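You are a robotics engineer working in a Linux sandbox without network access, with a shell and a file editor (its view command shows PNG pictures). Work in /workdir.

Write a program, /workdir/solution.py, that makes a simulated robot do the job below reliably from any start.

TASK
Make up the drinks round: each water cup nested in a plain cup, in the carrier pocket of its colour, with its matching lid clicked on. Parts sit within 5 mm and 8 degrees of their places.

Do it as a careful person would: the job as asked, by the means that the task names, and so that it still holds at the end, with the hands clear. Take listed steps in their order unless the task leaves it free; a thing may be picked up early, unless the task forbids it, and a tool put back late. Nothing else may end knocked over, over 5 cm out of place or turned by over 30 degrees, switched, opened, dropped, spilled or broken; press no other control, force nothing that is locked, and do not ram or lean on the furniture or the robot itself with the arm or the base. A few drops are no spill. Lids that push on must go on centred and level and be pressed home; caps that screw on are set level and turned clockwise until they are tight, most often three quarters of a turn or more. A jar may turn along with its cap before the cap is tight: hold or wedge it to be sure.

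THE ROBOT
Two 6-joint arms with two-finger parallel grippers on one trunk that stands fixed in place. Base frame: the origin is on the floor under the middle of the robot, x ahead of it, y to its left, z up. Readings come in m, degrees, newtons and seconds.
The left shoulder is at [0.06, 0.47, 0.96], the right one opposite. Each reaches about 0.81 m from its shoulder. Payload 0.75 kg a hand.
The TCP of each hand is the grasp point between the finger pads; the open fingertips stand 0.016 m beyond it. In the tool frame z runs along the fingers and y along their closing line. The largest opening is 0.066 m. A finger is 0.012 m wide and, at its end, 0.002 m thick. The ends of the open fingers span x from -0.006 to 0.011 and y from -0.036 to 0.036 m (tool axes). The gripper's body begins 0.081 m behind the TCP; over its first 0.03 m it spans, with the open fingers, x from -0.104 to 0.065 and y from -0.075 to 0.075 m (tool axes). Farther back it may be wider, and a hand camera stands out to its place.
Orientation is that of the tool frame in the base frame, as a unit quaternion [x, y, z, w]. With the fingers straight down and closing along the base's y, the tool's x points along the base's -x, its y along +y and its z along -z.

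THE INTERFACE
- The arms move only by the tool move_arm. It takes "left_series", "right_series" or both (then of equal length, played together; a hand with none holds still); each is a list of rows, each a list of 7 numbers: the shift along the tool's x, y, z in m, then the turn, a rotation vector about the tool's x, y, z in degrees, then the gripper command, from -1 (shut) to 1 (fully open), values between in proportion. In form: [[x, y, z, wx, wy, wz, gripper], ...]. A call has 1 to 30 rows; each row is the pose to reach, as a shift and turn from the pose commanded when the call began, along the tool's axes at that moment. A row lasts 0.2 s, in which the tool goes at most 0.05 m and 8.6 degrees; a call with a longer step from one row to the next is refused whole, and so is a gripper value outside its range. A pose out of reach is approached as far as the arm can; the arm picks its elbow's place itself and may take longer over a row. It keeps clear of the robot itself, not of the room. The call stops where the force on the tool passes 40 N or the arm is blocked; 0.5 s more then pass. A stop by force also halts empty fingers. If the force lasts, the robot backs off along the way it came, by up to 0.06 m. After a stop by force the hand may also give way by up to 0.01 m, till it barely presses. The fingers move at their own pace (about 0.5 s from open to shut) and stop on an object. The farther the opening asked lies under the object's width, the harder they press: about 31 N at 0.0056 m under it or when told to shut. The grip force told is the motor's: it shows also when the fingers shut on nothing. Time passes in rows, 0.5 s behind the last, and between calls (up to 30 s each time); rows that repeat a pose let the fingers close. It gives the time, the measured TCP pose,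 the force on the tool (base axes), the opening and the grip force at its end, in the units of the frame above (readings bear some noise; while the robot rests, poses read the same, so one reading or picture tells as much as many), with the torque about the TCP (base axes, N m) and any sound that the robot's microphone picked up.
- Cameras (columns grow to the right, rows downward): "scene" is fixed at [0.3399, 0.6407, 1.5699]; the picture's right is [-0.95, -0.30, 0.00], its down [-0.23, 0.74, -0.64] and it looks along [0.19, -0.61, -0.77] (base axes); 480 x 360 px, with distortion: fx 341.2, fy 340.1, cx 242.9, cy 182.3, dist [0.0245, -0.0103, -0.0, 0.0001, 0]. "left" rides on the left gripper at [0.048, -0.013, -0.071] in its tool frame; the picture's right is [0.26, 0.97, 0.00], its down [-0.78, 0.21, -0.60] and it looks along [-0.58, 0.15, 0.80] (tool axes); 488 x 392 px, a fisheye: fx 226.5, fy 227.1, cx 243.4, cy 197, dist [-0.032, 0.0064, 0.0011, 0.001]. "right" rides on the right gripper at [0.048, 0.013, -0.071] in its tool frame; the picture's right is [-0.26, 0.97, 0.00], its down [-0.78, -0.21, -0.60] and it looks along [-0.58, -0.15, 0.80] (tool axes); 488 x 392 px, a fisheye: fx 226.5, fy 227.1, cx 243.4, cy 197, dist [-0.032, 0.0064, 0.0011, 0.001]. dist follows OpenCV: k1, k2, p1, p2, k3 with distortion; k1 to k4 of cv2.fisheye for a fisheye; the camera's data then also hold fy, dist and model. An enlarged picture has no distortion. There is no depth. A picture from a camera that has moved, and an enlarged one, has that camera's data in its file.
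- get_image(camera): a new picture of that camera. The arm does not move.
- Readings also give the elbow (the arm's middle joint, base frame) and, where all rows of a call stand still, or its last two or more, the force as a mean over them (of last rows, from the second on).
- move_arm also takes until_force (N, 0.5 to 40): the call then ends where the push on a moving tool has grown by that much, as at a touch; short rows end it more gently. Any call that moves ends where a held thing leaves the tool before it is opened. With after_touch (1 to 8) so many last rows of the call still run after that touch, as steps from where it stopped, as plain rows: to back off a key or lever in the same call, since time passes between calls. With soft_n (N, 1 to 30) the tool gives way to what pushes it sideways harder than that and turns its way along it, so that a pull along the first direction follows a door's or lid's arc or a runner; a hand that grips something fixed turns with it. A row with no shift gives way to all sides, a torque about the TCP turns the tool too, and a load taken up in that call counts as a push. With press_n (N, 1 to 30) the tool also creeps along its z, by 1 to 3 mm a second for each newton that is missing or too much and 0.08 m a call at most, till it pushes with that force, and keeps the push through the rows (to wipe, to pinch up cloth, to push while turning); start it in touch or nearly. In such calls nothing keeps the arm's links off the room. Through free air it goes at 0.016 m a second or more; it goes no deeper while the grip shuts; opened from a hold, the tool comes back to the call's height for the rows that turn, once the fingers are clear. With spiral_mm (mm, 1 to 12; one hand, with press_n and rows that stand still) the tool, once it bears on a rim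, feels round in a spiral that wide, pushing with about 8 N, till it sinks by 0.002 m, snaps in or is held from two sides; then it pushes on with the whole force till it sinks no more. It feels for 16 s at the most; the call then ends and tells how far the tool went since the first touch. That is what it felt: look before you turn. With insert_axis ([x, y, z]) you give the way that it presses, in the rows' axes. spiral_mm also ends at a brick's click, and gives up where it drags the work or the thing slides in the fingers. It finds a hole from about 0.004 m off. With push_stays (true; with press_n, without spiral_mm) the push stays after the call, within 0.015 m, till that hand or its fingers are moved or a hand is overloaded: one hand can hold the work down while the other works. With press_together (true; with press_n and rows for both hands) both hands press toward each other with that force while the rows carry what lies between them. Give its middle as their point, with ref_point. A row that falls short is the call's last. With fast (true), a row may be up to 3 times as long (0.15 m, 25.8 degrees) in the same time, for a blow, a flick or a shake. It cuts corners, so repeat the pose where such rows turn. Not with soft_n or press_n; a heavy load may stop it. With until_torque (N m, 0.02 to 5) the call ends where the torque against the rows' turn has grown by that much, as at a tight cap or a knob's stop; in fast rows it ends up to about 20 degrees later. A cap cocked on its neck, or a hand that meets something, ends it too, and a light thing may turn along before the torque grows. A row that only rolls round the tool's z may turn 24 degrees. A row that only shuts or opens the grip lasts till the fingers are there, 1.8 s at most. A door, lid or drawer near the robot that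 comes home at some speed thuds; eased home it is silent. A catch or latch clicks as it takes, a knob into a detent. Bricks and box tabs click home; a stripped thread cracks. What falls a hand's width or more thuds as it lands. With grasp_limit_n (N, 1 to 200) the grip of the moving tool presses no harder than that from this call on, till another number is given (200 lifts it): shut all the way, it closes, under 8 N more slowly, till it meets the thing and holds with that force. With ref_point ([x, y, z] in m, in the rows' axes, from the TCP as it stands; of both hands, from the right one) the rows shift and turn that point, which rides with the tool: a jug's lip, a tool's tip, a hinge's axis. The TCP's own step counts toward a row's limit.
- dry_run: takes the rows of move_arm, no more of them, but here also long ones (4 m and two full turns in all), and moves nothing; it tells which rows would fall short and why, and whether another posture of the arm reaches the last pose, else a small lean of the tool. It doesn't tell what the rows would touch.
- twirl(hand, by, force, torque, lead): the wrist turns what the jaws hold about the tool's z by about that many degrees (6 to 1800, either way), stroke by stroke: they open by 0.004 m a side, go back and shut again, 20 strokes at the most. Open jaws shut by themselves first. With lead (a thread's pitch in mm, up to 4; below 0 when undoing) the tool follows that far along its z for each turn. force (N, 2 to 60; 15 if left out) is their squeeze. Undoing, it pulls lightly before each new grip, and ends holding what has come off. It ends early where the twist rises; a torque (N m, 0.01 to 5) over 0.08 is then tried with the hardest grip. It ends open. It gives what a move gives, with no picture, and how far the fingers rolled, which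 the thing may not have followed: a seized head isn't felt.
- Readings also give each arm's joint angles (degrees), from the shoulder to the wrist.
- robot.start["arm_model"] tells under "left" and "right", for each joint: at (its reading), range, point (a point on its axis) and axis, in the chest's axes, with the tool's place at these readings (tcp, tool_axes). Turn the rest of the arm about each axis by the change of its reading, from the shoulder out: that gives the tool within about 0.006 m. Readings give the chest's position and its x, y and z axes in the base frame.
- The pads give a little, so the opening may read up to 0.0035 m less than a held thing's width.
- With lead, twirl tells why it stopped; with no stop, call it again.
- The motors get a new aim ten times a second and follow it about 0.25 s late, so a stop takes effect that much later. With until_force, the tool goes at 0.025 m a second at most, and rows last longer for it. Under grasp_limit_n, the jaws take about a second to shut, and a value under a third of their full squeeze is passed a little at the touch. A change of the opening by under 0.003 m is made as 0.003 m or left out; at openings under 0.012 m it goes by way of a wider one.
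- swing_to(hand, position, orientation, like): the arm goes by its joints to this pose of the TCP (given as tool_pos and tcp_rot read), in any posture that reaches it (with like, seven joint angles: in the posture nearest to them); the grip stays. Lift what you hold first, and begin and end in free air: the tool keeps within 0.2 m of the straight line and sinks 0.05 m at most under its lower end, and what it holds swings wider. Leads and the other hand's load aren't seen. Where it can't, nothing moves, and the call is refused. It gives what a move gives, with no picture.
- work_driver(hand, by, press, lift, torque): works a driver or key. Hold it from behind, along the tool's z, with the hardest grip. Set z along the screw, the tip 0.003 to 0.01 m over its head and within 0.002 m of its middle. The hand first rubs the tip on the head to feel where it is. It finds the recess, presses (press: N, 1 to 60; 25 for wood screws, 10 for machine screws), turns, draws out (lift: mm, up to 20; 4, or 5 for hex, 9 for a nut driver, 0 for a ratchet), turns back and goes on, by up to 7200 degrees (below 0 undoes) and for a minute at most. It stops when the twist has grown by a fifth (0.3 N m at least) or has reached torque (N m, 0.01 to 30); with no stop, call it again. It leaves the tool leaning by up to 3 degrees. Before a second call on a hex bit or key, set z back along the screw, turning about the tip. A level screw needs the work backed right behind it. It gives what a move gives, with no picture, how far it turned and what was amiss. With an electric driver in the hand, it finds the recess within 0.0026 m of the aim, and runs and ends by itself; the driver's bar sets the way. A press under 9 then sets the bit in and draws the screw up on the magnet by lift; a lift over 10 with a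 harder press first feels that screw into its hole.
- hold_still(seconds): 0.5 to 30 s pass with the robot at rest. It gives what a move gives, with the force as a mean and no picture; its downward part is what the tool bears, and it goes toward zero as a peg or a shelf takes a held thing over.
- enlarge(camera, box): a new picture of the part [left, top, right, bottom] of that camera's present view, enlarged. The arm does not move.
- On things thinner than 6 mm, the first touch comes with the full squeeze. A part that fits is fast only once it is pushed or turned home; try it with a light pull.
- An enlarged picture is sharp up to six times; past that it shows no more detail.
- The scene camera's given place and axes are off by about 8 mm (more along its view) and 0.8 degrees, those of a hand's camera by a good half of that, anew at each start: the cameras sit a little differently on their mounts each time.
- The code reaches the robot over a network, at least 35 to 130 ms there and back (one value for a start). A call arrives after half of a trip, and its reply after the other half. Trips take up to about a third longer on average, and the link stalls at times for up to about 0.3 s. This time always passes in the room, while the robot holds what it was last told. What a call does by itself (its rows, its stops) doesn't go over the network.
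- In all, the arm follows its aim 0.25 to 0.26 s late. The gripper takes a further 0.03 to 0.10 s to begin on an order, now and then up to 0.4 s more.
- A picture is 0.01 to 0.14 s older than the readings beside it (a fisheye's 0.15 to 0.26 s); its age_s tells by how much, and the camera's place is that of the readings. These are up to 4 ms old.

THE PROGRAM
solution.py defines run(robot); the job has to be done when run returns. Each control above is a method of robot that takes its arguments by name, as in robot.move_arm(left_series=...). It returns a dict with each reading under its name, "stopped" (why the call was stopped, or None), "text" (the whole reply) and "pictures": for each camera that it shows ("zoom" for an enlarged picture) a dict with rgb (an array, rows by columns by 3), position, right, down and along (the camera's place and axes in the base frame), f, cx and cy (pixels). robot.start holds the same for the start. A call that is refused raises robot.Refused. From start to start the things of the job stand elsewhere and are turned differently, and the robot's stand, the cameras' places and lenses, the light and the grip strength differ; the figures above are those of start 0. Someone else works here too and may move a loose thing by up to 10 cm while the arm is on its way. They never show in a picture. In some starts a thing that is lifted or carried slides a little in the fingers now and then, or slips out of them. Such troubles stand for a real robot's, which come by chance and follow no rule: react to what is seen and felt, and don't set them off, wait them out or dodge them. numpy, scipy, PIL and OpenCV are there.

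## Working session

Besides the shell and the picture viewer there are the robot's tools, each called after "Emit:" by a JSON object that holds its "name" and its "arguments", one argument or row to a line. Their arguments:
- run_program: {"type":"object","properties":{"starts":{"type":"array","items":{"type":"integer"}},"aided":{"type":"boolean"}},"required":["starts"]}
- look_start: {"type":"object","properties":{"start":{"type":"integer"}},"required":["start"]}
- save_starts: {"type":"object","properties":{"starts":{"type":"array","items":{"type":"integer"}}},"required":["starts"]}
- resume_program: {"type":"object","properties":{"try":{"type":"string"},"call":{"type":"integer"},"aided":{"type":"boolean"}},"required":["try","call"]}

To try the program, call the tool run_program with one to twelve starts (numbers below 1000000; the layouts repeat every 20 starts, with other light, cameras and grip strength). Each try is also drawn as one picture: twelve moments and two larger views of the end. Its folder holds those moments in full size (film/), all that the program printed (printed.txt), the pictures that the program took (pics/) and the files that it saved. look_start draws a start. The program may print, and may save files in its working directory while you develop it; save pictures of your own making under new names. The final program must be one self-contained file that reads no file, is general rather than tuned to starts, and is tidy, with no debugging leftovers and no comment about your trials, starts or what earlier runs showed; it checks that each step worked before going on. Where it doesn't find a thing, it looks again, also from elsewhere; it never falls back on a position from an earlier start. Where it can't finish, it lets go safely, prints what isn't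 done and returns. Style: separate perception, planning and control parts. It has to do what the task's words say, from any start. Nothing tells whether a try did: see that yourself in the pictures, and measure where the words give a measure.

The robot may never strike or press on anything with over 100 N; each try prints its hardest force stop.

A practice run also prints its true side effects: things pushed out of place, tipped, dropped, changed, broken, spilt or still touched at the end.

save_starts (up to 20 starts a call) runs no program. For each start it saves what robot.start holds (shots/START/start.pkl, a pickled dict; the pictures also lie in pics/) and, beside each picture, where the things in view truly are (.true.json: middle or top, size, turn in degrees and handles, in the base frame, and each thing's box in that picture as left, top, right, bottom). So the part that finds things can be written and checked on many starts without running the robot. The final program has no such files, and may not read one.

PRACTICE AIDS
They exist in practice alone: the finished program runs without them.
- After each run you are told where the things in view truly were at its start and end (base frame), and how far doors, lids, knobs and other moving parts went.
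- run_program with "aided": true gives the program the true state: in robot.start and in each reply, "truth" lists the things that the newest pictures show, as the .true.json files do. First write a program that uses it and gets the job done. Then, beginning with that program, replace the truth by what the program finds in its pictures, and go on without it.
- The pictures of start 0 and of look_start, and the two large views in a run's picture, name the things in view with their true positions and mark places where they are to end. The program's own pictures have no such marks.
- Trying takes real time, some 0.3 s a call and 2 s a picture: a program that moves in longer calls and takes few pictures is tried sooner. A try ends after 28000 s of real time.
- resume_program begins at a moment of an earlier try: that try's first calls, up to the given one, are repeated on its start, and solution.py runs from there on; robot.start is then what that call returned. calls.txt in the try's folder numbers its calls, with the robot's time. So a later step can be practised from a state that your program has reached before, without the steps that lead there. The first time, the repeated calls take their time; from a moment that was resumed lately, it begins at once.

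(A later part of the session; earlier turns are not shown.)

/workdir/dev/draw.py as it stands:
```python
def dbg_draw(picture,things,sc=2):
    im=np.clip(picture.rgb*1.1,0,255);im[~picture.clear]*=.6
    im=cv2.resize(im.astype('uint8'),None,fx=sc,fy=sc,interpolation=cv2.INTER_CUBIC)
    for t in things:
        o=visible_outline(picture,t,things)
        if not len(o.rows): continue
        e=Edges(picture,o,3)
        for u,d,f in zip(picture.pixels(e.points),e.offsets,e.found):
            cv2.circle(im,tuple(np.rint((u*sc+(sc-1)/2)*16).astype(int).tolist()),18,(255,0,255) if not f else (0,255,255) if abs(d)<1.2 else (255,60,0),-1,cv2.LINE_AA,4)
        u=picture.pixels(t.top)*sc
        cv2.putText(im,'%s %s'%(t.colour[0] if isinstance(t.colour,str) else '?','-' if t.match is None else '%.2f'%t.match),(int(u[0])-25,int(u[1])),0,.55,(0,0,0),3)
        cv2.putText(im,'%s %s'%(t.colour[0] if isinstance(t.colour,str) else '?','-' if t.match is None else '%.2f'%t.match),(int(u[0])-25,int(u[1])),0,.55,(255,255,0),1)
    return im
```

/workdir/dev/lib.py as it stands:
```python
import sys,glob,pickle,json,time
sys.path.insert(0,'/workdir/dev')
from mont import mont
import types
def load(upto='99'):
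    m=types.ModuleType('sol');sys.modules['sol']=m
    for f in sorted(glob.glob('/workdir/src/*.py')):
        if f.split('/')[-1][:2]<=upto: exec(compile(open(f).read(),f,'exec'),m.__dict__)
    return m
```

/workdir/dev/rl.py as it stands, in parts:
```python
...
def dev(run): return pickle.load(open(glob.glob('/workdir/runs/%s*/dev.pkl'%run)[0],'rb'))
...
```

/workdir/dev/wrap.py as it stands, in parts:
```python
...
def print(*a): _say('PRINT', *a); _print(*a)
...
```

Emit:
{"name": "run_program", "arguments": {
  "starts": [21,22,23,25,26,27,28,29,33,35,37,38],
  "aided": true
}}

```text
start 21: the program ran to its end; ended at 544 s after 295 calls; force stops 0; side effects: none; picture: runs/016_start21/film.png
truly, at the start (base frame, m): cup carrier middle [0.53, 0.013, 0.771], turned -89.0 degrees; plain cup middle [0.6, 0.162, 0.786], turned -15.0 degrees; water cup middle [0.39, -0.295, 0.786], turned 2.0 degrees; plain cup middle [0.512, 0.31, 0.786], turned 140.0 degrees; water cup middle [0.476, -0.211, 0.786], turned -72.0 degrees; plain cup middle [0.471, 0.184, 0.786], turned -161.0 degrees; water cup middle [0.544, -0.314, 0.786], turned -3.0 degrees; plain cup middle [0.396, 0.291, 0.786], turned 164.0 degrees; water cup middle [0.577, -0.144, 0.786], turned -84.0 degrees; cup lid middle [0.377, -0.034, 0.763], turned -89.0 degrees; cup lid middle [0.374, 0.146, 0.763], turned -89.0 degrees; cup lid middle [0.372, -0.178, 0.763], turned -165.0 degrees; cup lid middle [0.376, 0.056, 0.763], turned -89.0 degrees; drinks tray middle [0.485, 0.013, 0.754], turned -89.0 degrees
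truly, at the end (base frame, m): cup carrier middle [0.529, 0.013, 0.771], turned -89.0 degrees; plain cup middle [0.573, 0.061, 0.79], turned -18.0 degrees; plain cup middle [0.482, 0.057, 0.79], turned 110.0 degrees; water cup middle [0.576, -0.034, 0.803], turned -63.0 degrees; plain cup middle [0.483, -0.035, 0.79], turned 178.0 degrees; water cup middle [0.482, 0.057, 0.804], turned 31.0 degrees; plain cup middle [0.576, -0.034, 0.79], turned 153.0 degrees; water cup middle [0.483, -0.035, 0.802], turned -74.0 degrees; cup lid middle [0.573, 0.061, 0.838], turned -89.0 degrees; cup lid middle [0.576, -0.034, 0.838], turned -88.0 degrees; cup lid middle [0.482, 0.057, 0.84], turned -89.0 degrees; cup lid middle [0.483, -0.035, 0.838], turned -89.0 degrees
Setback: the red lid has moved
The round is made up.
calls 295 looks 99 robot time 544.4 wall 985

start 22: the program ran to its end; ended at 562 s after 320 calls; force stops 0; side effects: none; picture: runs/016_start22/film.png
truly, at the start (base frame, m): cup carrier middle [0.476, -0.055, 0.771], turned -90.0 degrees; plain cup middle [0.526, 0.097, 0.786], turned 154.0 degrees; water cup middle [0.367, -0.342, 0.786], turned 7.0 degrees; plain cup middle [0.504, 0.25, 0.786], turned -90.0 degrees; water cup middle [0.387, -0.256, 0.786], turned -90.0 degrees; plain cup middle [0.297, 0.21, 0.786], turned -8.0 degrees; water cup middle [0.495, -0.394, 0.786], turned -112.0 degrees; plain cup middle [0.412, 0.253, 0.786], turned 134.0 degrees; water cup middle [0.549, -0.259, 0.786], turned 127.0 degrees; cup lid middle [0.319, 0.098, 0.763], turned 48.0 degrees; cup lid middle [0.424, 0.13, 0.763], turned 179.0 degrees; cup lid middle [0.323, -0.191, 0.763], turned -90.0 degrees; cup lid middle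 [0.322, -0.011, 0.763], turned -90.0 degrees; drinks tray middle [0.431, -0.055, 0.754], turned -90.0 degrees
truly, at the end (base frame, m): cup carrier middle [0.475, -0.055, 0.771], turned -90.0 degrees; plain cup middle [0.521, -0.008, 0.79], turned 148.0 degrees; water cup middle [0.521, -0.008, 0.803], turned 22.0 degrees; plain cup middle [0.428, -0.011, 0.79], turned -117.0 degrees; water cup middle [0.52, -0.101, 0.803], turned -88.0 degrees; plain cup middle [0.52, -0.101, 0.79], turned -34.0 degrees; water cup middle [0.428, -0.011, 0.803], turned -81.0 degrees; plain cup middle [0.429, -0.103, 0.79], turned 107.0 degrees; water cup middle [0.429, -0.103, 0.802], turned 143.0 degrees; cup lid middle [0.521, -0.008, 0.838], turned -92.0 degrees; cup lid middle [0.52, -0.101, 0.838], turned -90.0 degrees; cup lid middle [0.428, -0.011, 0.839], turned -92.0 degrees; cup lid middle [0.429, -0.103, 0.837], turned -91.0 degrees
Setback: the plain cup has moved
The round is made up.
calls 320 looks 99 robot time 562.1 wall 1001

start 23: the program ran to its end; ended at 562 s after 309 calls; force stops 0; side effects: none; picture: runs/016_start23/film.png
truly, at the start (base frame, m): cup carrier middle [0.532, -0.056, 0.771], turned -91.0 degrees; plain cup middle [0.616, 0.184, 0.786], turned 170.0 degrees; water cup middle [0.405, -0.352, 0.786], turned 26.0 degrees; plain cup middle [0.612, 0.278, 0.786], turned 62.0 degrees; water cup middle [0.469, -0.254, 0.786], turned 37.0 degrees; plain cup middle [0.498, 0.191, 0.786], turned 40.0 degrees; water cup middle [0.58, -0.367, 0.786], turned -64.0 degrees; plain cup middle [0.383, 0.27, 0.786], turned -35.0 degrees; water cup middle [0.603, -0.269, 0.786], turned -153.0 degrees; cup lid middle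 [0.378, -0.097, 0.763], turned -91.0 degrees; cup lid middle [0.382, 0.083, 0.763], turned -91.0 degrees; cup lid middle [0.375, -0.187, 0.763], turned -91.0 degrees; cup lid middle [0.38, -0.007, 0.763], turned -91.0 degrees; drinks tray middle [0.487, -0.055, 0.754], turned -91.0 degrees
truly, at the end (base frame, m): cup carrier middle [0.531, -0.056, 0.771], turned -91.0 degrees; plain cup middle [0.486, -0.01, 0.79], turned 151.0 degrees; water cup middle [0.577, -0.012, 0.805], turned 86.0 degrees; plain cup middle [0.577, -0.012, 0.79], turned 72.0 degrees; water cup middle [0.576, -0.104, 0.805], turned 39.0 degrees; plain cup middle [0.576, -0.104, 0.79], turned 16.0 degrees; water cup middle [0.486, -0.01, 0.802], turned -29.0 degrees; plain cup middle [0.484, -0.101, 0.79], turned -62.0 degrees; water cup middle [0.484, -0.101, 0.802], turned -134.0 degrees; cup lid middle [0.577, -0.012, 0.84], turned -91.0 degrees; cup lid middle [0.576, -0.104, 0.84], turned -92.0 degrees; cup lid middle [0.486, -0.01, 0.838], turned -91.0 degrees; cup lid middle [0.484, -0.101, 0.837], turned -91.0 degrees
Setback: the right fingers do not show clearly
Setback: the right fingers do not show clearly
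Setback: the right fingers do not show clearly
Setback: the right fingers do not show clearly
The round is made up.
calls 309 looks 107 robot time 561.9 wall 962

start 25: the program ran to its end; ended at 512 s after 281 calls; force stops 0; side effects: none; picture: runs/016_start25/film.png
truly, at the start (base frame, m): cup carrier middle [0.482, -0.074, 0.771], turned -92.0 degrees; plain cup middle [0.543, 0.145, 0.786], turned -75.0 degrees; water cup middle [0.332, -0.371, 0.786], turned -166.0 degrees; plain cup middle [0.423, 0.253, 0.786], turned 167.0 degrees; water cup middle [0.426, -0.334, 0.786], turned -39.0 degrees; plain cup middle [0.455, 0.148, 0.786], turned -107.0 degrees; water cup middle [0.54, -0.407, 0.786], turned -12.0 degrees; plain cup middle [0.34, 0.229, 0.786], turned 178.0 degrees; water cup middle [0.503, -0.226, 0.786], turned 93.0 degrees; cup lid middle [0.328, -0.113, 0.763], turned -92.0 degrees; cup lid middle [0.334, 0.067, 0.763], turned -92.0 degrees; cup lid middle [0.313, -0.278, 0.763], turned -92.0 degrees; cup lid middle [0.331, -0.023, 0.763], turned -92.0 degrees; drinks tray middle [0.437, -0.072, 0.754], turned -92.0 degrees; drinks leaflet middle [0.763, -0.166, 0.883], turned -84.0 degrees
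truly, at the end (base frame, m): cup carrier middle [0.482, -0.074, 0.771], turned -92.0 degrees; plain cup middle [0.529, -0.031, 0.79], turned -79.0 degrees; water cup middle [0.529, -0.031, 0.803], turned -151.0 degrees; plain cup middle [0.434, -0.12, 0.79], turned 138.0 degrees; water cup middle [0.525, -0.122, 0.803], turned -24.0 degrees; plain cup middle [0.436, -0.028, 0.79], turned -125.0 degrees; water cup middle [0.436, -0.028, 0.803], turned 37.0 degrees; plain cup middle [0.525, -0.122, 0.79], turned 156.0 degrees; water cup middle [0.434, -0.12, 0.801], turned 102.0 degrees; cup lid middle [0.529, -0.031, 0.838], turned -92.0 degrees; cup lid middle [0.525, -0.122, 0.838], turned -92.0 degrees; cup lid middle [0.436, -0.028, 0.838], turned -91.0 degrees; cup lid middle [0.434, -0.12, 0.837], turned -92.0 degrees
Setback: the plain cup has moved
The round is made up.
calls 281 looks 99 robot time 511.7 wall 917

start 26: the program ran to its end; ended at 495 s after 279 calls; force stops 0; side effects: none; picture: runs/016_start26/film.png
truly, at the start (base frame, m): cup carrier middle [0.49, -0.069, 0.771], turned -89.0 degrees; plain cup middle [0.52, 0.08, 0.786], turned -142.0 degrees; water cup middle [0.404, -0.375, 0.786], turned -89.0 degrees; plain cup middle [0.477, 0.27, 0.786], turned -93.0 degrees; water cup middle [0.318, -0.367, 0.786], turned 80.0 degrees; plain cup middle [0.397, 0.13, 0.786], turned -89.0 degrees; water cup middle [0.582, -0.385, 0.786], turned -45.0 degrees; plain cup middle [0.31, 0.17, 0.786], turned 94.0 degrees; water cup middle [0.568, -0.258, 0.786], turned -124.0 degrees; cup lid middle [0.337, -0.116, 0.763], turned -89.0 degrees; cup lid middle [0.335, 0.064, 0.763], turned -89.0 degrees; cup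 lid middle [0.424, -0.261, 0.763], turned 43.0 degrees; cup lid middle [0.336, -0.026, 0.763], turned -89.0 degrees; drinks tray middle [0.445, -0.07, 0.754], turned -89.0 degrees; drinks leaflet middle [0.726, -0.039, 0.883], turned -89.0 degrees
truly, at the end (base frame, m): cup carrier middle [0.49, -0.069, 0.771], turned -89.0 degrees; plain cup middle [0.443, -0.025, 0.79], turned -164.0 degrees; water cup middle [0.536, -0.023, 0.812], turned -60.0 degrees; plain cup middle [0.443, -0.117, 0.79], turned -127.0 degrees; water cup middle [0.535, -0.115, 0.803], turned 88.0 degrees; plain cup middle [0.535, -0.115, 0.79], turned -110.0 degrees; water cup middle [0.443, -0.025, 0.802], turned -2.0 degrees; plain cup middle [0.536, -0.023, 0.79], turned 66.0 degrees; water cup middle [0.443, -0.117, 0.802], turned -109.0 degrees; cup lid middle [0.536, -0.023, 0.847], turned -88.0 degrees; cup lid middle [0.535, -0.115, 0.838], turned -90.0 degrees; cup lid middle [0.443, -0.025, 0.838], turned -89.0 degrees; cup lid middle [0.443, -0.117, 0.837], turned -89.0 degrees
Setback: the plain cup has moved
The round is made up.
calls 279 looks 95 robot time 494.5 wall 875

start 27: the program ran to its end; ended at 556 s after 316 calls; force stops 0; side effects: none; picture: runs/016_start27/film.png
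truly, at the start (base frame, m): cup carrier middle [0.535, -0.115, 0.771], turned -91.0 degrees; plain cup middle [0.568, 0.085, 0.786], turned -91.0 degrees; water cup middle [0.43, -0.445, 0.786], turned 93.0 degrees; plain cup middle [0.592, 0.221, 0.786], turned -140.0 degrees; water cup middle [0.378, -0.345, 0.786], turned -26.0 degrees; plain cup middle [0.383, 0.105, 0.786], turned 12.0 degrees; water cup middle [0.533, -0.397, 0.786], turned -177.0 degrees; plain cup middle [0.388, 0.224, 0.786], turned -34.0 degrees; water cup middle [0.556, -0.283, 0.786], turned 80.0 degrees; cup lid middle [0.381, -0.157, 0.763], turned -91.0 degrees; cup lid middle [0.384, 0.023, 0.763], turned -91.0 degrees; cup lid middle [0.38, -0.247, 0.763], turned -91.0 degrees; cup lid middle [0.382, -0.067, 0.763], turned -91.0 degrees; drinks tray middle [0.49, -0.114, 0.754], turned -91.0 degrees
truly, at the end (base frame, m): cup carrier middle [0.534, -0.115, 0.771], turned -91.0 degrees; plain cup middle [0.578, -0.162, 0.79], turned -110.0 degrees; water cup middle [0.58, -0.071, 0.806], turned 120.0 degrees; plain cup middle [0.489, -0.069, 0.79], turned -179.0 degrees; water cup middle [0.578, -0.162, 0.803], turned -20.0 degrees; plain cup middle [0.58, -0.071, 0.79], turned -14.0 degrees; plain cup middle [0.487, -0.161, 0.79], turned -57.0 degrees; cup lid middle [0.58, -0.071, 0.841], turned -91.0 degrees; cup lid middle [0.578, -0.162, 0.838], turned -90.0 degrees; cup lid middle [0.489, -0.069, 0.838], turned -88.0 degrees; cup lid middle [0.487, -0.161, 0.84], turned -90.0 degrees; drinks tray middle [0.49, -0.114, 0.754], turned -91.0 degrees
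The round is made up.
calls 316 looks 105 robot time 555.9 wall 982

start 28: the program ran to its end; ended at 602 s after 314 calls; force stops 0; side effects: none; picture: runs/016_start28/film.png
truly, at the start (base frame, m): cup carrier middle [0.532, -0.083, 0.771], turned -91.0 degrees; plain cup middle [0.589, 0.095, 0.786], turned 1.0 degrees; water cup middle [0.349, -0.354, 0.786], turned 106.0 degrees; plain cup middle [0.561, 0.235, 0.786], turned 75.0 degrees; water cup middle [0.517, -0.388, 0.786], turned -96.0 degrees; plain cup middle [0.446, 0.119, 0.786], turned -91.0 degrees; water cup middle [0.614, -0.384, 0.786], turned -63.0 degrees; plain cup middle [0.465, 0.239, 0.786], turned -42.0 degrees; water cup middle [0.612, -0.23, 0.786], turned -86.0 degrees; cup lid middle [0.378, -0.125, 0.763], turned -91.0 degrees; cup lid middle [0.382, 0.055, 0.763], turned -91.0 degrees; cup lid middle [0.377, -0.215, 0.763], turned -91.0 degrees; cup lid middle [0.38, -0.035, 0.763], turned -91.0 degrees; drinks tray middle [0.487, -0.082, 0.754], turned -91.0 degrees
truly, at the end (base frame, m): cup carrier middle [0.532, -0.083, 0.771], turned -91.0 degrees; plain cup middle [0.485, -0.037, 0.79], turned -13.0 degrees; water cup middle [0.578, -0.04, 0.803], turned 121.0 degrees; plain cup middle [0.484, -0.13, 0.79], turned 46.0 degrees; water cup middle [0.575, -0.131, 0.803], turned -75.0 degrees; plain cup middle [0.578, -0.04, 0.79], turned -113.0 degrees; water cup middle [0.485, -0.037, 0.802], turned -31.0 degrees; plain cup middle [0.575, -0.131, 0.79], turned -75.0 degrees; water cup middle [0.484, -0.13, 0.802], turned -62.0 degrees; cup lid middle [0.578, -0.04, 0.838], turned -90.0 degrees; cup lid middle [0.575, -0.131, 0.838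], turned -91.0 degrees; cup lid middle [0.485, -0.037, 0.838], turned -91.0 degrees; cup lid middle [0.484, -0.13, 0.837], turned -90.0 degrees
Setback: the blue lid has moved
The round is made up.
calls 314 looks 111 robot time 601.9 wall 998

start 29: the program ran to its end; ended at 587 s after 333 calls; force stops 0; side effects: none; picture: runs/016_start29/film.png
truly, at the start (base frame, m): cup carrier middle [0.496, 0.0, 0.771], turned -89.0 degrees; plain cup middle [0.556, 0.155, 0.786], turned 44.0 degrees; water cup middle [0.325, -0.249, 0.786], turned -165.0 degrees; plain cup middle [0.554, 0.301, 0.786], turned -19.0 degrees; water cup middle [0.409, -0.201, 0.786], turned -89.0 degrees; plain cup middle [0.422, 0.229, 0.786], turned 93.0 degrees; water cup middle [0.548, -0.278, 0.786], turned -16.0 degrees; plain cup middle [0.324, 0.304, 0.786], turned -147.0 degrees; water cup middle [0.506, -0.167, 0.786], turned -5.0 degrees; cup lid middle [0.343, -0.047, 0.763], turned -89.0 degrees; cup lid middle [0.34, 0.133, 0.763], turned -89.0 degrees; cup lid middle [0.345, -0.137, 0.763], turned -89.0 degrees; cup lid middle [0.342, 0.043, 0.763], turned -89.0 degrees; drinks tray middle [0.451, -0.001, 0.754], turned -89.0 degrees
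truly, at the end (base frame, m): cup carrier middle [0.495, 0.0, 0.771], turned -89.0 degrees; plain cup middle [0.54, 0.047, 0.79], turned 35.0 degrees; plain cup middle [0.448, 0.043, 0.79], turned -56.0 degrees; water cup middle [0.541, -0.047, 0.803], turned -83.0 degrees; plain cup middle [0.449, -0.048, 0.79], turned 78.0 degrees; water cup middle [0.448, 0.043, 0.802], turned 16.0 degrees; plain cup middle [0.541, -0.047, 0.79], turned -155.0 degrees; water cup middle [0.449, -0.048, 0.802], turned 6.0 degrees; cup lid middle [0.54, 0.047, 0.838], turned -89.0 degrees; cup lid middle [0.541, -0.047, 0.838], turned -85.0 degrees; cup lid middle [0.448, 0.043, 0.838], turned -91.0 degrees; cup lid middle [0.449, -0.048, 0.837], turned -89.0 degrees
The round is made up.
calls 333 looks 104 robot time 586.6 wall 1035

start 33: the program ran to its end; ended at 610 s after 317 calls; force stops 0; side effects: none; picture: runs/016_start33/film.png
truly, at the start (base frame, m): cup carrier middle [0.49, 0.04, 0.771], turned -90.0 degrees; plain cup middle [0.549, 0.217, 0.786], turned -11.0 degrees; water cup middle [0.414, -0.289, 0.786], turned 127.0 degrees; plain cup middle [0.555, 0.354, 0.786], turned -116.0 degrees; water cup middle [0.43, -0.179, 0.786], turned -172.0 degrees; plain cup middle [0.424, 0.21, 0.786], turned 71.0 degrees; water cup middle [0.576, -0.274, 0.786], turned -50.0 degrees; plain cup middle [0.36, 0.306, 0.786], turned 127.0 degrees; water cup middle [0.544, -0.123, 0.786], turned 146.0 degrees; cup lid middle [0.337, -0.006, 0.763], turned -90.0 degrees; cup lid middle [0.322, 0.197, 0.763], turned -128.0 degrees; cup lid middle [0.324, -0.138, 0.763], turned -144.0 degrees; cup lid middle [0.337, 0.084, 0.763], turned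 -90.0 degrees; drinks tray middle [0.445, 0.04, 0.754], turned -90.0 degrees
truly, at the end (base frame, m): cup carrier middle [0.489, 0.041, 0.771], turned -90.0 degrees; plain cup middle [0.535, -0.003, 0.79], turned -27.0 degrees; water cup middle [0.535, 0.089, 0.803], turned 146.0 degrees; plain cup middle [0.535, 0.089, 0.79], turned -142.0 degrees; water cup middle [0.535, -0.003, 0.803], turned -171.0 degrees; plain cup middle [0.443, -0.004, 0.79], turned 56.0 degrees; water cup middle [0.443, 0.088, 0.802], turned -14.0 degrees; plain cup middle [0.443, 0.088, 0.79], turned 112.0 degrees; water cup middle [0.443, -0.004, 0.802], turned 164.0 degrees; cup lid middle [0.535, 0.089, 0.838], turned -88.0 degrees; cup lid middle [0.535, -0.003, 0.838], turned -91.0 degrees; cup lid middle [0.443, 0.088, 0.838], turned -89.0 degrees; cup lid middle [0.443, -0.004, 0.838], turned -90.0 degrees
Setback: the left arm was stopped: left hand out of reach, approached as far as the arm can
Setback: the left arm was stopped: left hand out of reach, approached as far as the arm can
Setback: the left arm was stopped: left hand out of reach, approached as far as the arm can
The round is made up.
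calls 317 looks 103 robot time 609.9 wall 1018

start 35: the program ran to its end; ended at 518 s after 285 calls; force stops 0; side effects: none; picture: runs/016_start35/film.png
truly, at the start (base frame, m): cup carrier middle [0.487, -0.005, 0.771], turned -90.0 degrees; plain cup middle [0.563, 0.212, 0.786], turned -153.0 degrees; water cup middle [0.319, -0.22, 0.786], turned -91.0 degrees; plain cup middle [0.545, 0.338, 0.786], turned 149.0 degrees; water cup middle [0.42, -0.175, 0.786], turned -86.0 degrees; plain cup middle [0.326, 0.24, 0.786], turned -55.0 degrees; water cup middle [0.499, -0.3, 0.786], turned -118.0 degrees; plain cup middle [0.43, 0.302, 0.786], turned -145.0 degrees; water cup middle [0.563, -0.184, 0.786], turned 65.0 degrees; cup lid middle [0.325, -0.336, 0.763], turned -68.0 degrees; cup lid middle [0.335, 0.131, 0.763], turned -90.0 degrees; cup lid middle [0.324, -0.048, 0.763], turned -66.0 degrees; cup lid middle [0.334, 0.041, 0.763], turned -90.0 degrees; drinks tray middle [0.442, -0.005, 0.754], turned -90.0 degrees
truly, at the end (base frame, m): cup carrier middle [0.487, -0.005, 0.771], turned -90.0 degrees; plain cup middle [0.532, 0.04, 0.79], turned -171.0 degrees; water cup middle [0.532, 0.04, 0.803], turned -81.0 degrees; plain cup middle [0.44, 0.041, 0.79], turned 122.0 degrees; water cup middle [0.531, -0.052, 0.803], turned -82.0 degrees; plain cup middle [0.531, -0.052, 0.79], turned -64.0 degrees; water cup middle [0.44, 0.041, 0.803], turned -94.0 degrees; plain cup middle [0.439, -0.051, 0.79], turned -173.0 degrees; water cup middle [0.439, -0.051, 0.801], turned 79.0 degrees; cup lid middle [0.532, 0.04, 0.838], turned -90.0 degrees; cup lid middle [0.531, -0.052, 0.838], turned -89.0 degrees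; cup lid middle [0.44, 0.041, 0.838], turned -90.0 degrees; cup lid middle [0.439, -0.051, 0.837], turned -89.0 degrees
The round is made up.
calls 285 looks 97 robot time 518.4 wall 983

start 37: the program ran to its end; ended at 527 s after 290 calls; force stops 0; side effects: none; picture: runs/016_start37/film.png
truly, at the start (base frame, m): cup carrier middle [0.491, 0.035, 0.771], turned -89.0 degrees; plain cup middle [0.552, 0.247, 0.786], turned -14.0 degrees; water cup middle [0.333, -0.281, 0.786], turned 79.0 degrees; plain cup middle [0.573, 0.373, 0.786], turned -40.0 degrees; water cup middle [0.405, -0.167, 0.786], turned -89.0 degrees; plain cup middle [0.444, 0.202, 0.786], turned -178.0 degrees; water cup middle [0.435, -0.302, 0.786], turned -178.0 degrees; plain cup middle [0.324, 0.256, 0.786], turned 46.0 degrees; water cup middle [0.562, -0.137, 0.786], turned -122.0 degrees; cup lid middle [0.339, -0.013, 0.763], turned -89.0 degrees; cup lid middle [0.327, 0.358, 0.763], turned 5.0 degrees; cup lid middle [0.341, -0.103, 0.763], turned -89.0 degrees; cup lid middle [0.337, 0.077, 0.763], turned -89.0 degrees; drinks tray middle [0.446, 0.034, 0.754], turned -89.0 degrees
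truly, at the end (base frame, m): cup carrier middle [0.491, 0.035, 0.771], turned -89.0 degrees; plain cup middle [0.538, -0.009, 0.79], turned -35.0 degrees; water cup middle [0.534, 0.082, 0.803], turned 93.0 degrees; plain cup middle [0.534, 0.082, 0.79], turned -69.0 degrees; water cup middle [0.538, -0.009, 0.803], turned -89.0 degrees; plain cup middle [0.445, -0.013, 0.79], turned 163.0 degrees; water cup middle [0.443, 0.081, 0.804], turned -147.0 degrees; plain cup middle [0.443, 0.081, 0.79], turned 41.0 degrees; water cup middle [0.445, -0.013, 0.803], turned -107.0 degrees; cup lid middle [0.534, 0.082, 0.838], turned -89.0 degrees; cup lid middle [0.538, -0.009, 0.838], turned -90.0 degrees; cup lid middle [0.443, 0.081, 0.84], turned -90.0 degrees; cup lid middle [0.445, -0.013, 0.838], turned -89.0 degrees
Setback: the plain cup has moved
The round is made up.
calls 290 looks 97 robot time 527.1 wall 906

start 38: the program ran to its end; ended at 476 s after 262 calls; force stops 0; side effects: none; picture: runs/016_start38/film.png
truly, at the start (base frame, m): cup carrier middle [0.482, -0.104, 0.771], turned -90.0 degrees; plain cup middle [0.512, 0.096, 0.786], turned -90.0 degrees; water cup middle [0.319, -0.417, 0.786], turned -14.0 degrees; plain cup middle [0.499, 0.177, 0.786], turned 90.0 degrees; water cup middle [0.427, -0.339, 0.786], turned 107.0 degrees; plain cup middle [0.38, 0.118, 0.786], turned -162.0 degrees; water cup middle [0.556, -0.416, 0.786], turned -126.0 degrees; plain cup middle [0.385, 0.238, 0.786], turned 41.0 degrees; water cup middle [0.522, -0.263, 0.786], turned 165.0 degrees; cup lid middle [0.329, -0.149, 0.763], turned -90.0 degrees; cup lid middle [0.329, 0.031, 0.763], turned -90.0 degrees; cup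 lid middle [0.329, -0.239, 0.763], turned -90.0 degrees; cup lid middle [0.329, -0.059, 0.763], turned -90.0 degrees; drinks tray middle [0.437, -0.104, 0.754], turned -90.0 degrees; drinks leaflet middle [0.742, -0.193, 0.883], turned -83.0 degrees
truly, at the end (base frame, m): cup carrier middle [0.481, -0.105, 0.771], turned -90.0 degrees; plain cup middle [0.526, -0.152, 0.79], turned -110.0 degrees; water cup middle [0.527, -0.06, 0.803], turned 16.0 degrees; plain cup middle [0.434, -0.06, 0.79], turned 75.0 degrees; water cup middle [0.526, -0.152, 0.803], turned 124.0 degrees; plain cup middle [0.527, -0.06, 0.79], turned 178.0 degrees; water cup middle [0.434, -0.06, 0.803], turned -87.0 degrees; plain cup middle [0.434, -0.151, 0.79], turned 18.0 degrees; water cup middle [0.434, -0.151, 0.801], turned -180.0 degrees; cup lid middle [0.527, -0.06, 0.838], turned -90.0 degrees; cup lid middle [0.526, -0.152, 0.838], turned -95.0 degrees; cup lid middle [0.434, -0.06, 0.838], turned -90.0 degrees; cup lid middle [0.434, -0.151, 0.837], turned -90.0 degrees; drinks tray middle [0.437, -0.104, 0.754], turned -90.0 degrees
The round is made up.
calls 262 looks 91 robot time 476.4 wall 953
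```

```bash
cd /workdir; grep -E "SEATED|TAKE" runs/016_start26/log.txt | cut -c1-150; awk '/TAKE.*lid/{c++} c==1' runs/016_start26/log.txt | cut -c1-250 | head -70
```

```text
TAKE right plain cup [317.1 165.9 755.1] pocket 3 tilt 40 cost 2.7
 SEATED plain cup [ 3.9  4.8 -3.7] [   2.3    1.1 -113.8] 0.9719082683470178 [540.8 -28.  754.8]
TAKE right plain cup [401.9 121.5 755.1] pocket 2 tilt 36 cost 2.5
 SEATED plain cup [-1.8  0.2  0.5] [  -0.2   -0.1 -114. ] 1.0 [ 536.  -123.6  758.9]
TAKE left plain cup [524.3  70.5 755.2] pocket 0 tilt 24 cost 0.6
TAKE left plain cup [541.  147.2 755. ] pocket 0 tilt 24 cost 0.6
 SEATED plain cup [ 0.  -0.3  0.4] [  -0.7    0.  -108. ] 0.9841624731819313 [446.9 -31.2 758.8]
TAKE left plain cup [485.8 260.6 755.4] pocket 1 tilt 44 cost 6.1
 SEATED plain cup [-0.3 -0.   0.4] [  -0.5    0.2 -126. ] 1.0 [ 446.3 -122.7  759.1]
TAKE right red water cup [ 401.6 -381.4  755. ] pocket 3 tilt 28 cost 1.7
 SEATED red water cup [ 0.1 -0.9  2. ] [  -1.4    0.5 -150. ] 1.0000000000000002 [539.5 -30.7 773.3]
TAKE right blue water cup [ 315.9 -372.   755. ] pocket 2 tilt 16 cost 0.1
 SEATED blue water cup [ 0.5 -0.4  1.3] [  -1.6   -0.1 -168. ] 0.9841241156300384 [ 537.  -124.   773.4]
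TAKE right green water cup [ 579.1 -394.4  754.8] pocket 0 tilt 16 cost 0.0
 SEATED green water cup [ 0.1 -0.2 -1. ] [  -1.3    0.1 -138.1] 0.9839896279709923 [447.3 -31.8 771.4]
TAKE right yellow water cup [ 567.4 -267.6  754.6] pocket 1 tilt 16 cost 0.0
 SEATED yellow water cup [-0.4 -0.2 -1.3] [  -1.3    0.2 -162. ] 1.0000000000000002 [ 445.5 -123.6  771. ]
TAKE right red lid [ 339.6 -120.9  755.1] pocket 3 tilt 28 cost 1.4
 SEATED red lid [-0.1 -0.9  2.4] [-0.  -1.6  1.1] 0.8918918918918919 [540.  -31.7 835.6]
TAKE right blue lid [340.   58.4 754.8] pocket 2 tilt 20 cost 0.2
 SEATED blue lid [-0.7 -1.  -2.2] [0.3 0.2 0. ] 0.9841269841269841 [ 537.8 -124.4  828.2]
TAKE right green lid [ 423.4 -267.9  754.7] pocket 0 tilt 16 cost 1.3
 SEATED green lid [-1.2 -0.8 -2.2] [-0.2 -0.3 -0.3] 1.0 [447.3 -31.7 826.9]
TAKE right yellow lid [339.7 -31.4 754.9] pocket 1 tilt 12 cost 1.1
 SEATED yellow lid [-0.9 -1.3 -1.4] [-0.3 -0.   0.4] 0.9818181818181818 [ 446.  -123.6  827.7]
TAKE right red lid [ 339.6 -120.9  755.1] pocket 3 tilt 28 cost 1.4
   #181 r move n8 err [-0.1  1.2  1. ] [ 0.2 -0.3  0.1] want [9.94, -13.89, 33.74, -0.83, -31.57, 0.14] miss [0.06, -0.24, 0.24, 0.45, -0.31, -0.33] F [7.7, 9.5, -1.8]
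  #182 LOOK66 r t332 [ 0.1 -0.4 -0.3] [0.  0.  0.1]  C:96 rl:100 bl:100 gl:100 yl:98 pc:55 gwc:86 
   #183 r move n13 err [-0.8 -0.7  0.3] [-0.2  0.2 -0. ] want [-0.05, 11.31, 3.39, 0.87, -14.43, -1.18] miss [0.03, -0.12, 0.01, -1.3, 0.3, 1.24] F [-1.0, -2.3, 4.3]
  #184 LOOK67 r t336 [0.4 0.1 0.4] [-0.   0.1  0. ]  C:100 rl:100 yl:100 rwc:53 gwc:90 
  steered z0.779 [-0.7 -0.5  1.1] [-0.3  0.3 -0.2] q [ 50.6  20.9 120.4   5.4   9.7   0.3]
   #185 r move n6 err [ 0.3 -0.2  0.4] [-0.1  0.2  0.1] want [0.02, 4.05, 0.23, 1.36, -4.54, -0.94] miss [-0.01, -0.0, -0.25, -0.39, 0.45, 0.25] F [0.0, 0.6, 5.9]
  #186 LOOK68 r t338 [-0.3 -0.   0.3] [-0. -0. -0.]  C:94 rl:100 yl:100 gwc:25 
  steered z0.755 [ 0.1 -0.3  0.6] [-0.1  0.2 -0.4] q [ 50.6  24.9 120.4   6.4   5.6  -0.4]
   #187 fingers 0.040 -> 0.0496 force 9.1 drift [ 1.  -0.1  0.9]
   #188 r move n11 err [ 0.4  0.1 -0.2] [-0.  -0.1  0.1] want [-0.03, -15.13, -3.59, -1.24, 18.72, 1.16] miss [0.03, 0.04, 0.05, -0.04, -0.22, -0.01] F [-0.3, -0.5, -8.2]
  #189 LOOK69 r t344 [-0.3  0.5 -0.5] [ 0.2 -0.   0. ] HELD 0.98 sq0.005 [ 0.7 -0.1  1.2] [ 0.  -0.1 -0. ] C:91 bl:99 gl:100 yl:100 ywc:100 
STEP at call 189
 DELIVER red lid
   #190 r move n14 err [-1.7 -0.1  0.1] [-0.2  0.2  0.1] want [-10.86, 38.7, -66.65, 7.54, 29.97, -13.87] miss [0.02, -0.32, 0.53, -0.11, -0.03, -0.12] F [-18.3, -13.8, -2.0]
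  #191 LOOK70 r t348 [ 0.3 -0.2  0.9] [-0.1 -0.  -0.1] HELD 0.95 sq0.008 [-0.2 -0.  -0. ] [-0.2  0.2  0. ] C:92 rwc:93 bwc:85 
   #192 r move n5 err [-0.1 -0.9 -3.3] [-0.1  0.1 -0.3] want [-0.13, 1.06, 1.96, 1.08, -3.17, -1.2] miss [-0.01, 0.25, 0.13, -0.23, -0.31, 0.33] F [4.7, 3.9, 3.6]
   #193 r move n1 err [ 0.  -1.1 -0.5] [-0.2 -0.  -0.2] want [0.01, -0.24, -0.13, 0.25, 0.32, -0.38] miss [-0.02, 0.01, 0.08, -0.27, -0.13, 0.26] F [-1.2, -1.0, -7.4]
  #194 LOOK71 r t352 [-0.   0.2 -0.5] [0. 0. 0.] HELD 0.94 sq-0.001 [ 0.6  0.  -0.4] [ 0.2 -0.2 -0. ] C:98 bwc:100 gwc:100 
  steered z0.842 [ 0.6 -0.8 -1.4] [ 0.  -0.2 -0.1] q [ 39.6  49.2  52.8  13.4  50.5 -14.5]
   #195 r move n1 err [-1.  -0.3 -1.4] [ 0.   0.2 -0.1] want [0.08, 0.17, 0.09, -0.02, -0.06, 0.0] miss [-0.03, -0.05, 0.33, 0.0, -0.12, 0.03] F [4.6, 3.1, 4.0]
   #196 r move n1 err [ 0.7 -0.3  3.1] [ 0.1 -0.2 -0.1] want [0.03, 0.05, -0.33, -0.0, 0.12, -0.03] miss [-0.07, -0.19, -0.16, 0.14, 0.13, -0.03] F [-10.7, -8.7, -2.8]
   #197 r move n1 err [ 0.2 -0.3 -1.4] [ 0.1 -0.2  0.1] want [0.07, 0.19, 0.16, -0.13, -0.13, 0.02] miss [-0.08, -0.05, 0.44, 0.31, -0.58, -0.38] F [4.8, 4.3, 4.5]
   #198 push 2 [-0.1 -0.1 -0.3] [-0.1  0.  -0.1] F [-10.6   0.6   4.6] op 0.0496
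   #199 push 5 [-0.1 -0.2 -1. ] [-0.1  0.  -0.1] F [-6.  -0.1  7.9] op 0.0496
   #200 ODD {'heard': 'snap'}
   #200 push 8 [-1.1 -0.7 -2.7] [-0.6  0.3  0.2] F [-3.1  0.4  8.8] op 0.0496
   #201 fingers 0.059 -> 0.0585 force 0.1 drift [-0.2 -0.2 -0.9]
   #202 r move n6 err [ 0.6 -1.1  3.4] [-0.2 -0.3  0.1] want [-0.0, -2.11, -3.9, -0.61, 5.95, 1.02] miss [-0.05, -0.21, -0.2, -0.13, 0.15, -0.16] F [17.5, 14.0, -0.9]
  #203 LOOK72 r t365 [-0.  -0.  -0.2] [-0.  0. -0.]  C:97 bwc:100 rl:89 
 SEATED red lid [-0.1 -0.9  2.4] [-0.  -1.6  1.1] 0.8918918918918919 [540.  -31.7 835.6]
STEP at call 203
```

View /workdir/runs/016_start26/film.png

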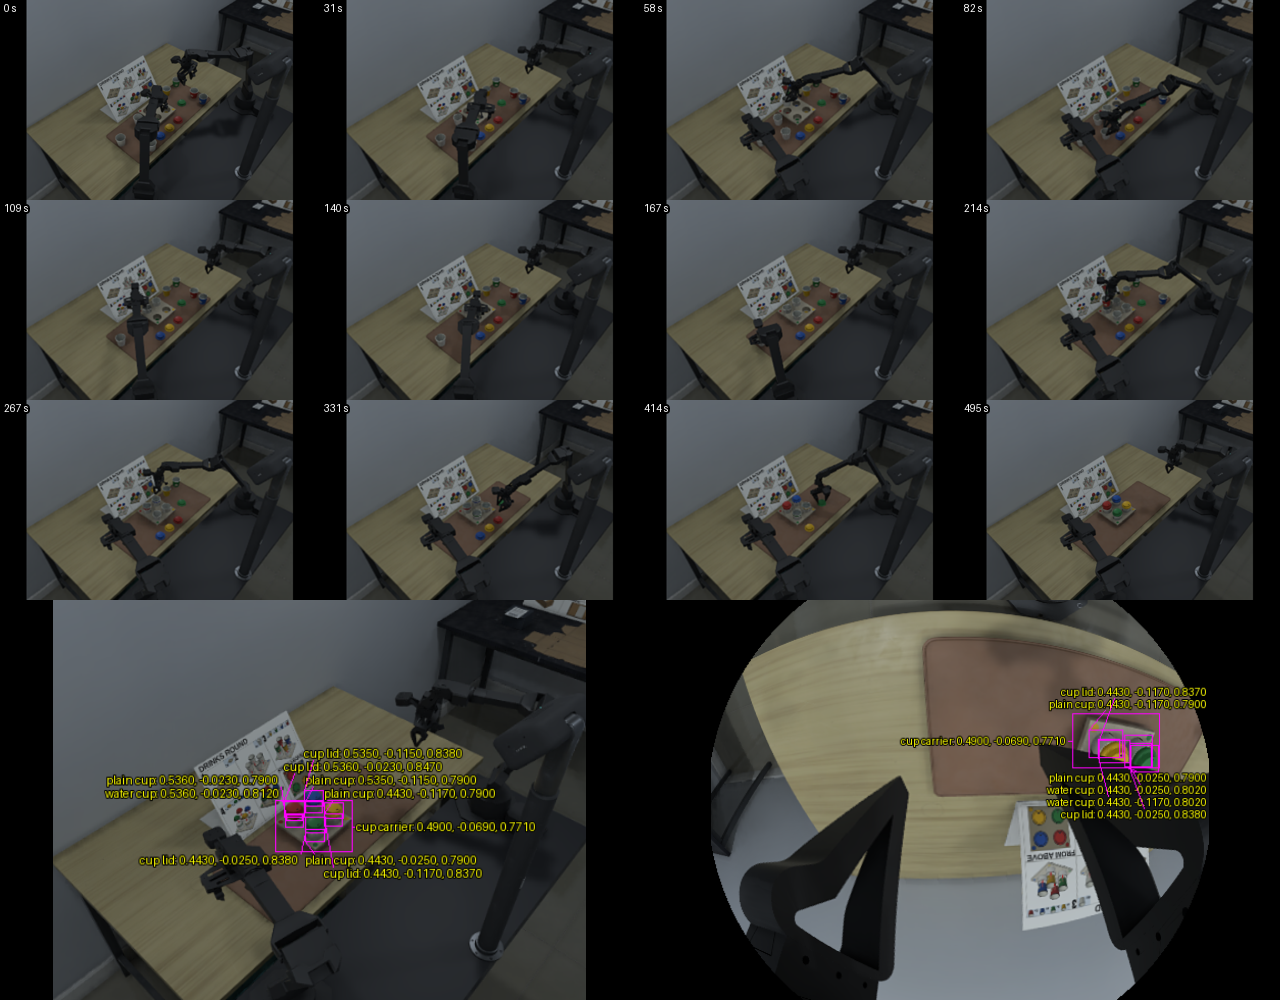

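```bash
cd /workdir/dev; cat > z1.py <<'EOF'
from rl import *
for run in sys.argv[1:]:
    D=dev(run);last={}
    print(run)
    for i,L in enumerate(D['looks']):
        for t in L['truth'] or []:
            p=t.get('middle') or t.get('top')
            if 'cup' in t['name'] and 'carrier' not in t['name'] and p[2]>.788 and p[2]<.87:
                key=(t['name'],round(p[0]/.03),round(p[1]/.03))
                if abs(last.get(key,0)-p[2])>.0008: print('  look',i,'#',L['n'],t['name'],p,{k:v for k,v in t.items() if k not in('name','middle','size','box','turn')} if 0 else '')
                last[key]=p[2]
EOF
export OMP_NUM_THREADS=1; python3 - <<'EOF'
from rl import *
D=dev('016_start26');print(D['looks'][40]['truth'][:3])
EOF
python3 z1.py 016_start26 | grep -v "plain" | head -40
```

```text
[{'name': 'cup carrier', 'centre': [0.49, -0.069, 0.771], 'size': [0.188, 0.188, 0.032], 'yaw': -89.0, 'tilt': 0, 'foot_top_z': [0.755, 0.787]}, {'name': 'plain cup', 'centre': [0.444, -0.024, 0.79], 'size': [0.061, 0.061, 0.062], 'yaw': -165.0, 'tilt': 0, 'foot_top_z': [0.759, 0.821]}, {'name': 'water cup', 'centre': [0.404, -0.375, 0.786], 'size': [0.061, 0.061, 0.062], 'yaw': -89.0, 'tilt': 0, 'foot_top_z': [0.755, 0.817]}]
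016_start26Traceback (most recent call last):
  File "/workdir/dev/z1.py", line 8, in <module>
    if 'cup' in t['name'] and 'carrier' not in t['name'] and p[2]>.788 and p[2]<.87:
                                                             ~^^^
TypeError: 'NoneType' object is not subscriptable
```

```bash
cd /workdir; awk '/TAKE/{c++} c==1||c==6' runs/016_start26/log.txt | cut -c1-250 | head -70
```

```text
TAKE right plain cup [317.1 165.9 755.1] pocket 3 tilt 40 cost 2.7
   #16 l move n10 err [-0.1  2.   0.6] [ 0.3 -0.2 -0. ] want [-42.75, -34.72, 29.62, -0.17, 3.05, -0.31] miss [-0.27, -0.14, 0.01, -0.22, -0.04, -0.3] F [9.6, -3.3, 2.6]
   #17 r move n17 err [-0.3 -0.3 -0.4] [ 0.3  0.  -0.1] want [54.3, 72.9, -65.52, -2.92, -37.16, 5.29] miss [-0.1, -0.05, 0.16, 0.29, -0.09, -0.04] F [-7.7, -21.2, -1.6]
  #18 LOOK5 r t40 [ 0.6 -1.  -1.7] [-0.3  0.1 -0.2]  pc:93 pc:100 pc:98 pc:98 
   #19 r move n10 err [-0.2  1.4 -1.4] [0.3 0.2 0. ] want [0.02, 3.82, 4.59, 0.25, -8.59, -0.48] miss [0.01, 0.26, -0.33, 0.53, 0.32, -0.27] F [0.8, 5.0, 4.7]
  #20 LOOK6 r t43 [-0.2 -0.2  0. ] [-0.1 -0.1  0.1]  pc:90 pc:97 pc:96 pc:95 
  steered z0.779 [-0.2  1.2 -1.3] [0.3 0.1 0.1] q [67.7 51.8 57.3  3.1 30.   4.5]
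   #21 r move n5 err [-1.6 -0.5 -1.5] [-0.1  0.2 -0.1] want [-0.01, 2.03, 0.67, -0.58, -2.83, 0.4] miss [0.01, -0.1, 0.41, -0.27, -0.1, 0.25] F [0.6, -0.6, 3.3]
   #22 r move n1 err [-0.9  0.3 -0.9] [ 0.1  0.2 -0. ] want [0.01, 0.1, -0.41, 0.14, 0.1, -0.06] miss [0.01, 0.02, 0.06, 0.09, 0.14, 0.02] F [-5.1, -11.7, 3.0]
  #23 LOOK7 r t47 [ 0.2 -0.4 -0.6] [ 0.  -0.1  0. ]  pc:90 pc:97 
  steered z0.755 [-0.5  0.1 -1.4] [ 0.1  0.1 -0.1] q [67.7 53.9 58.   2.5 27.3  5.1]
   #24 fingers 0.040 -> 0.0490 force 6.7 drift [0.4 0.1 0.3]
   #25 r move n9 err [ 0.1 -0.3 -3.1] [ 0.1  0.2 -0.1] want [0.01, -6.64, -4.35, 0.47, 10.98, -0.54] miss [-0.05, 0.35, -0.14, 0.05, -0.03, 0.08] F [2.5, 5.7, -5.3]
  #26 LOOK8 r t54 [-0.6  1.  -1.1] [ 0.1  0.2 -0.1] HELD 0.91 sq0.190 [ 0.6 -0.1 -0.5] [ 0.2 -0.4 -0. ] pc:92 pc:99 pc:93 
STEP at call 26
 DELIVER plain cup
   #27 r move n14 err [-0.7 -0.  -2.4] [0.2 0.2 0.2] want [-25.7, -8.52, 14.98, 0.73, -6.55, -1.69] miss [-0.13, 0.13, 0.16, 0.68, -0.12, -0.72] F [14.7, 14.3, -1.9]
  #28 LOOK9 r t58 [0.3 0.8 2.7] [-0.1  0.  -0.1] HELD 0.83 sq0.188 [-0.3  0.1 -0.1] [0.1 1.1 0. ] C:100 pc:100 pc:98 
   #29 r move n8 err [0.4 1.3 0.4] [ 0.2 -0.1  0.1] want [-0.0, 3.17, 4.26, 0.06, -8.67, -0.46] miss [0.06, 0.01, -0.06, 0.38, -0.01, -0.26] F [3.7, 2.9, 4.0]
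  #30 LOOK10 r t61 [-0.  -0.6  0.4] [ 0. -0. -0.] HELD 0.91 sq0.182 [ 0.6 -0.2 -0.9] [-0.2  0.3  0. ] C:100 pc:99 pc:95 
  steered z0.795 [ 0.8  0.5 -0. ] [-0.   0.2  0.1] q [41.9 42.4 72.9  4.9 22.8  1.5]
   #31 r move n7 err [0.9 0.7 0.3] [ 0.1 -0.1 -0.2] want [-0.04, 3.33, 1.39, 0.1, -4.92, -0.03] miss [0.08, 0.09, -0.21, -0.28, 0.02, 0.54] F [3.1, 2.2, 4.8]
   #32 fingers 0.066 -> 0.0660 force 0.0 drift [ 0.1 -0.1  0.2]
   #33 r move n9 err [ 0.9 -1.2 -1.1] [-0.2 -0.1 -0.2] want [-0.0, -7.63, -3.46, -0.06, 11.09, 0.06] miss [0.01, 0.24, -0.19, -0.6, -0.11, 0.54] F [0.9, 1.9, -5.4]
  #34 LOOK11 r t68 [-3.  -0.2 -0.5] [-0.   0.1 -0.1]  C:100 pc:99 pc:95 pc:97 
 SEATED plain cup [ 3.9  4.8 -3.7] [   2.3    1.1 -113.8] 0.9719082683470178 [540.8 -28.  754.8]
STEP at call 34
TAKE right red water cup [ 401.6 -381.4  755. ] pocket 3 tilt 28 cost 1.7
   #103 l move n16 err [0.1 0.  1.8] [ 0.2 -0.7 -0.1] want [-41.3, -76.42, 72.12, -6.21, 37.92, 8.45] miss [0.16, -0.46, 0.09, -0.23, -0.32, 0.1] F [9.1, -3.3, 3.3]
   #104 r move n11 err [-0.1  0.3  0.1] [ 0.1 -0.2  0. ] want [0.72, 16.94, 15.61, -3.58, -50.06, 6.75] miss [-0.04, -0.13, 0.2, 0.27, -0.27, -0.27] F [1.2, -0.2, 5.7]
  #105 LOOK38 r t194 [0.5 0.2 0.7] [-0.1 -0.2  0.1]  C:100 ywc:86 rwc:99 gwc:98 gl:100 pc:95 
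   #106 r move n11 err [ 0.7  0.8 -0.1] [ 0.4 -0.4 -0.1] want [-0.37, 10.77, 4.55, -1.26, -14.95, 0.64] miss [-0.18, -0.0, 0.2, 2.17, -0.58, -2.05] F [1.4, 1.1, 6.5]
  #107 LOOK39 r t198 [-0.1 -0.7  0.1] [-0.1  0.  -0.1]  ywc:90 rwc:98 gwc:97 gl:100 
  steered z0.779 [ 1.1 -0.2  0. ] [ 0.3 -0.4  0.1] q [ 13.8   2.3 139.1   2.7   9.2   5.3]
   #108 r move n6 err [ 0.3  2.7 -0.2] [ 0.3 -0.1  0.2] want [0.07, 4.63, 0.82, -1.62, -5.09, 0.98] miss [0.27, 0.05, 0.01, 2.48, -0.13, -2.31] F [-0.6, 0.3, 5.4]
   #109 r move n1 err [-0.9  0.9 -0.5] [ 0.2  0.2 -0. ] want [-0.31, -0.05, -0.01, -1.77, 0.13, 1.49] miss [0.06, 0.03, 0.03, 1.24, 0.14, -1.08] F [-2.1, -1.0, -3.7]
   #110 r move n1 err [0.6 0.5 0.1] [ 0.  -0.2 -0. ] want [-0.04, -0.03, -0.03, -1.65, -0.14, 1.55] miss [0.1, 0.03, 0.02, -0.68, -0.19, 0.78] F [1.1, -0.6, -0.7]
  #111 LOOK40 r t203 [ 0.1 -1.2  0.1] [-0.   0.1 -0.1]  ywc:92 rwc:95 gwc:97 gl:100 
  steered z0.755 [ 0.7 -0.9  0.1] [-0.  -0.   0.7] q [ 14.    7.  140.    0.7   4.    6.7]
   #112 fingers 0.047 -> 0.0534 force 6.3 drift [ 0.8 -0.7  0.4]
   #113 r move n9 err [-0.3 -0.4 -0.6] [-0.2  0.1 -0.3] want [0.12, -15.19, -5.72, 3.52, 20.9, -3.23] miss [0.23, 0.06, 0.05, -1.02, -0.04, 1.24] F [0.7, -1.8, -9.2]
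  #114 LOOK41 r t209 [-0.2  1.3  0. ] [ 0.1 -0.   0.1] HELD 0.93 sq0.111 [ 1.4 -1.7  0.1] [-0.4 -0.1 -0. ] C:100 gl:100 pc:95 
STEP at call 114
 DELIVER red water cup
   #115 r move n17 err [-0.3 -0.3 -1.5] [ 0.1 -0.  -0.3] want [27.16, 55.47, -86.43, 4.38, 31.72, -5.17] miss [-0.02, -0.11, 0.5, -0.06, -0.45, 0.35] F [-15.9, -16.4, -2.9]
  #116 LOOK42 r t214 [-0.1  0.   0. ] [ 0.1  0.1 -0.1] HELD 0.93 sq0.109 [ 0.1  0.  -1. ] [ 0.1  0.5 -0. ] C:96 pc:69 pc:97 
   #117 r move n3 err [-1.8  1.4 -4.4] [0.2 0.5 0.1] want [-0.04, -0.21, 3.35, 0.23, -3.67, -0.96] miss [0.02, 0.21, 0.32, 0.31, -0.07, -0.16] F [20.9, 17.1, -1.7]
   #118 r move n1 err [1.5 0.1 2.2] [ 0.  -0.3  0.2] want [-0.03, -0.21, -0.33, -0.29, 0.07, 0.12] miss [-0.04, 0.03, -0.42, 0.17, 0.14, -0.27] F [17.2, 14.1, -1.6]
  #119 LOOK43 r t217 [-0.2  0.1 -0.2] [ 0.  0. -0.] HELD 0.92 sq0.108 [ 0.   0.  -0.1] [ 0.  0. -0.] C:100 pc:79 pc:100 
  steered z0.828 [1.2 0.4 2. ] [ 0.1 -0.2  0.2] q [41.3 47.1 51.1  6.7 52.7 -0.1]
   #120 r move n9 err [-3.   0.1 -3.8] [0.1 0.9 0.1] want [0.06, 3.17, 4.67, -0.08, -7.69, -0.02] miss [-0.05, 0.39, -0.27, 0.17, 0.77, -0.22] F [-6.9, -5.6, 3.5]
   #121 r move n1 err [-0.9 -0.3 -2.6] [ 0.1  0.4 -0.2] want [0.05, -0.39, 0.27, -0.17, -0.77, 0.21] miss [-0.05, 0.34, -0.26, 0.02, 0.31, 0.18] F [18.0, 15.4, -3.8]
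   #122 r move n1 err [-0.9 -1.9 -1.5] [-0.2  0.1 -0.2] want [0.05, -0.34, 0.26, -0.02, -0.31, -0.16] miss [-0.06, -0.0, 0.26, -0.37, -0.14, 0.28] F [18.5, 15.2, -3.2]
   #123 r move n1 err [-0.1 -1.1  1.7] [-0.1  0.1 -0.2] want [0.07, 0.0, -0.26, 0.36, 0.13, -0.25] miss [-0.02, -0.08, -0.22, -0.31, 0.38, 0.33] F [-9.4, -8.6, -4.1]
   #124 fingers 0.066 -> 0.0660 force 0.0 drift [ 0.3 -0.   0.3]
   #125 r move n9 err [ 0.5 -0.7  2.4] [ 0.2 -0.1 -0.3] want [-0.0, -4.09, -7.79, -0.26, 11.87, 0.42] miss [-0.08, -0.02, -0.39, 0.01, 0.31, 0.31] F [-1.2, -1.5, -6.2]
  #126 LOOK44 r t230 [ 0.   0.4 -0.4] [ 0. -0.  0.]  C:95 pc:43 pc:97 rwc:100 
 SEATED red water cup [ 0.1 -0.9  2. ] [  -1.4    0.5 -150. ] 1.0000000000000002 [539.5 -30.7 773.3]
STEP at call 126
```

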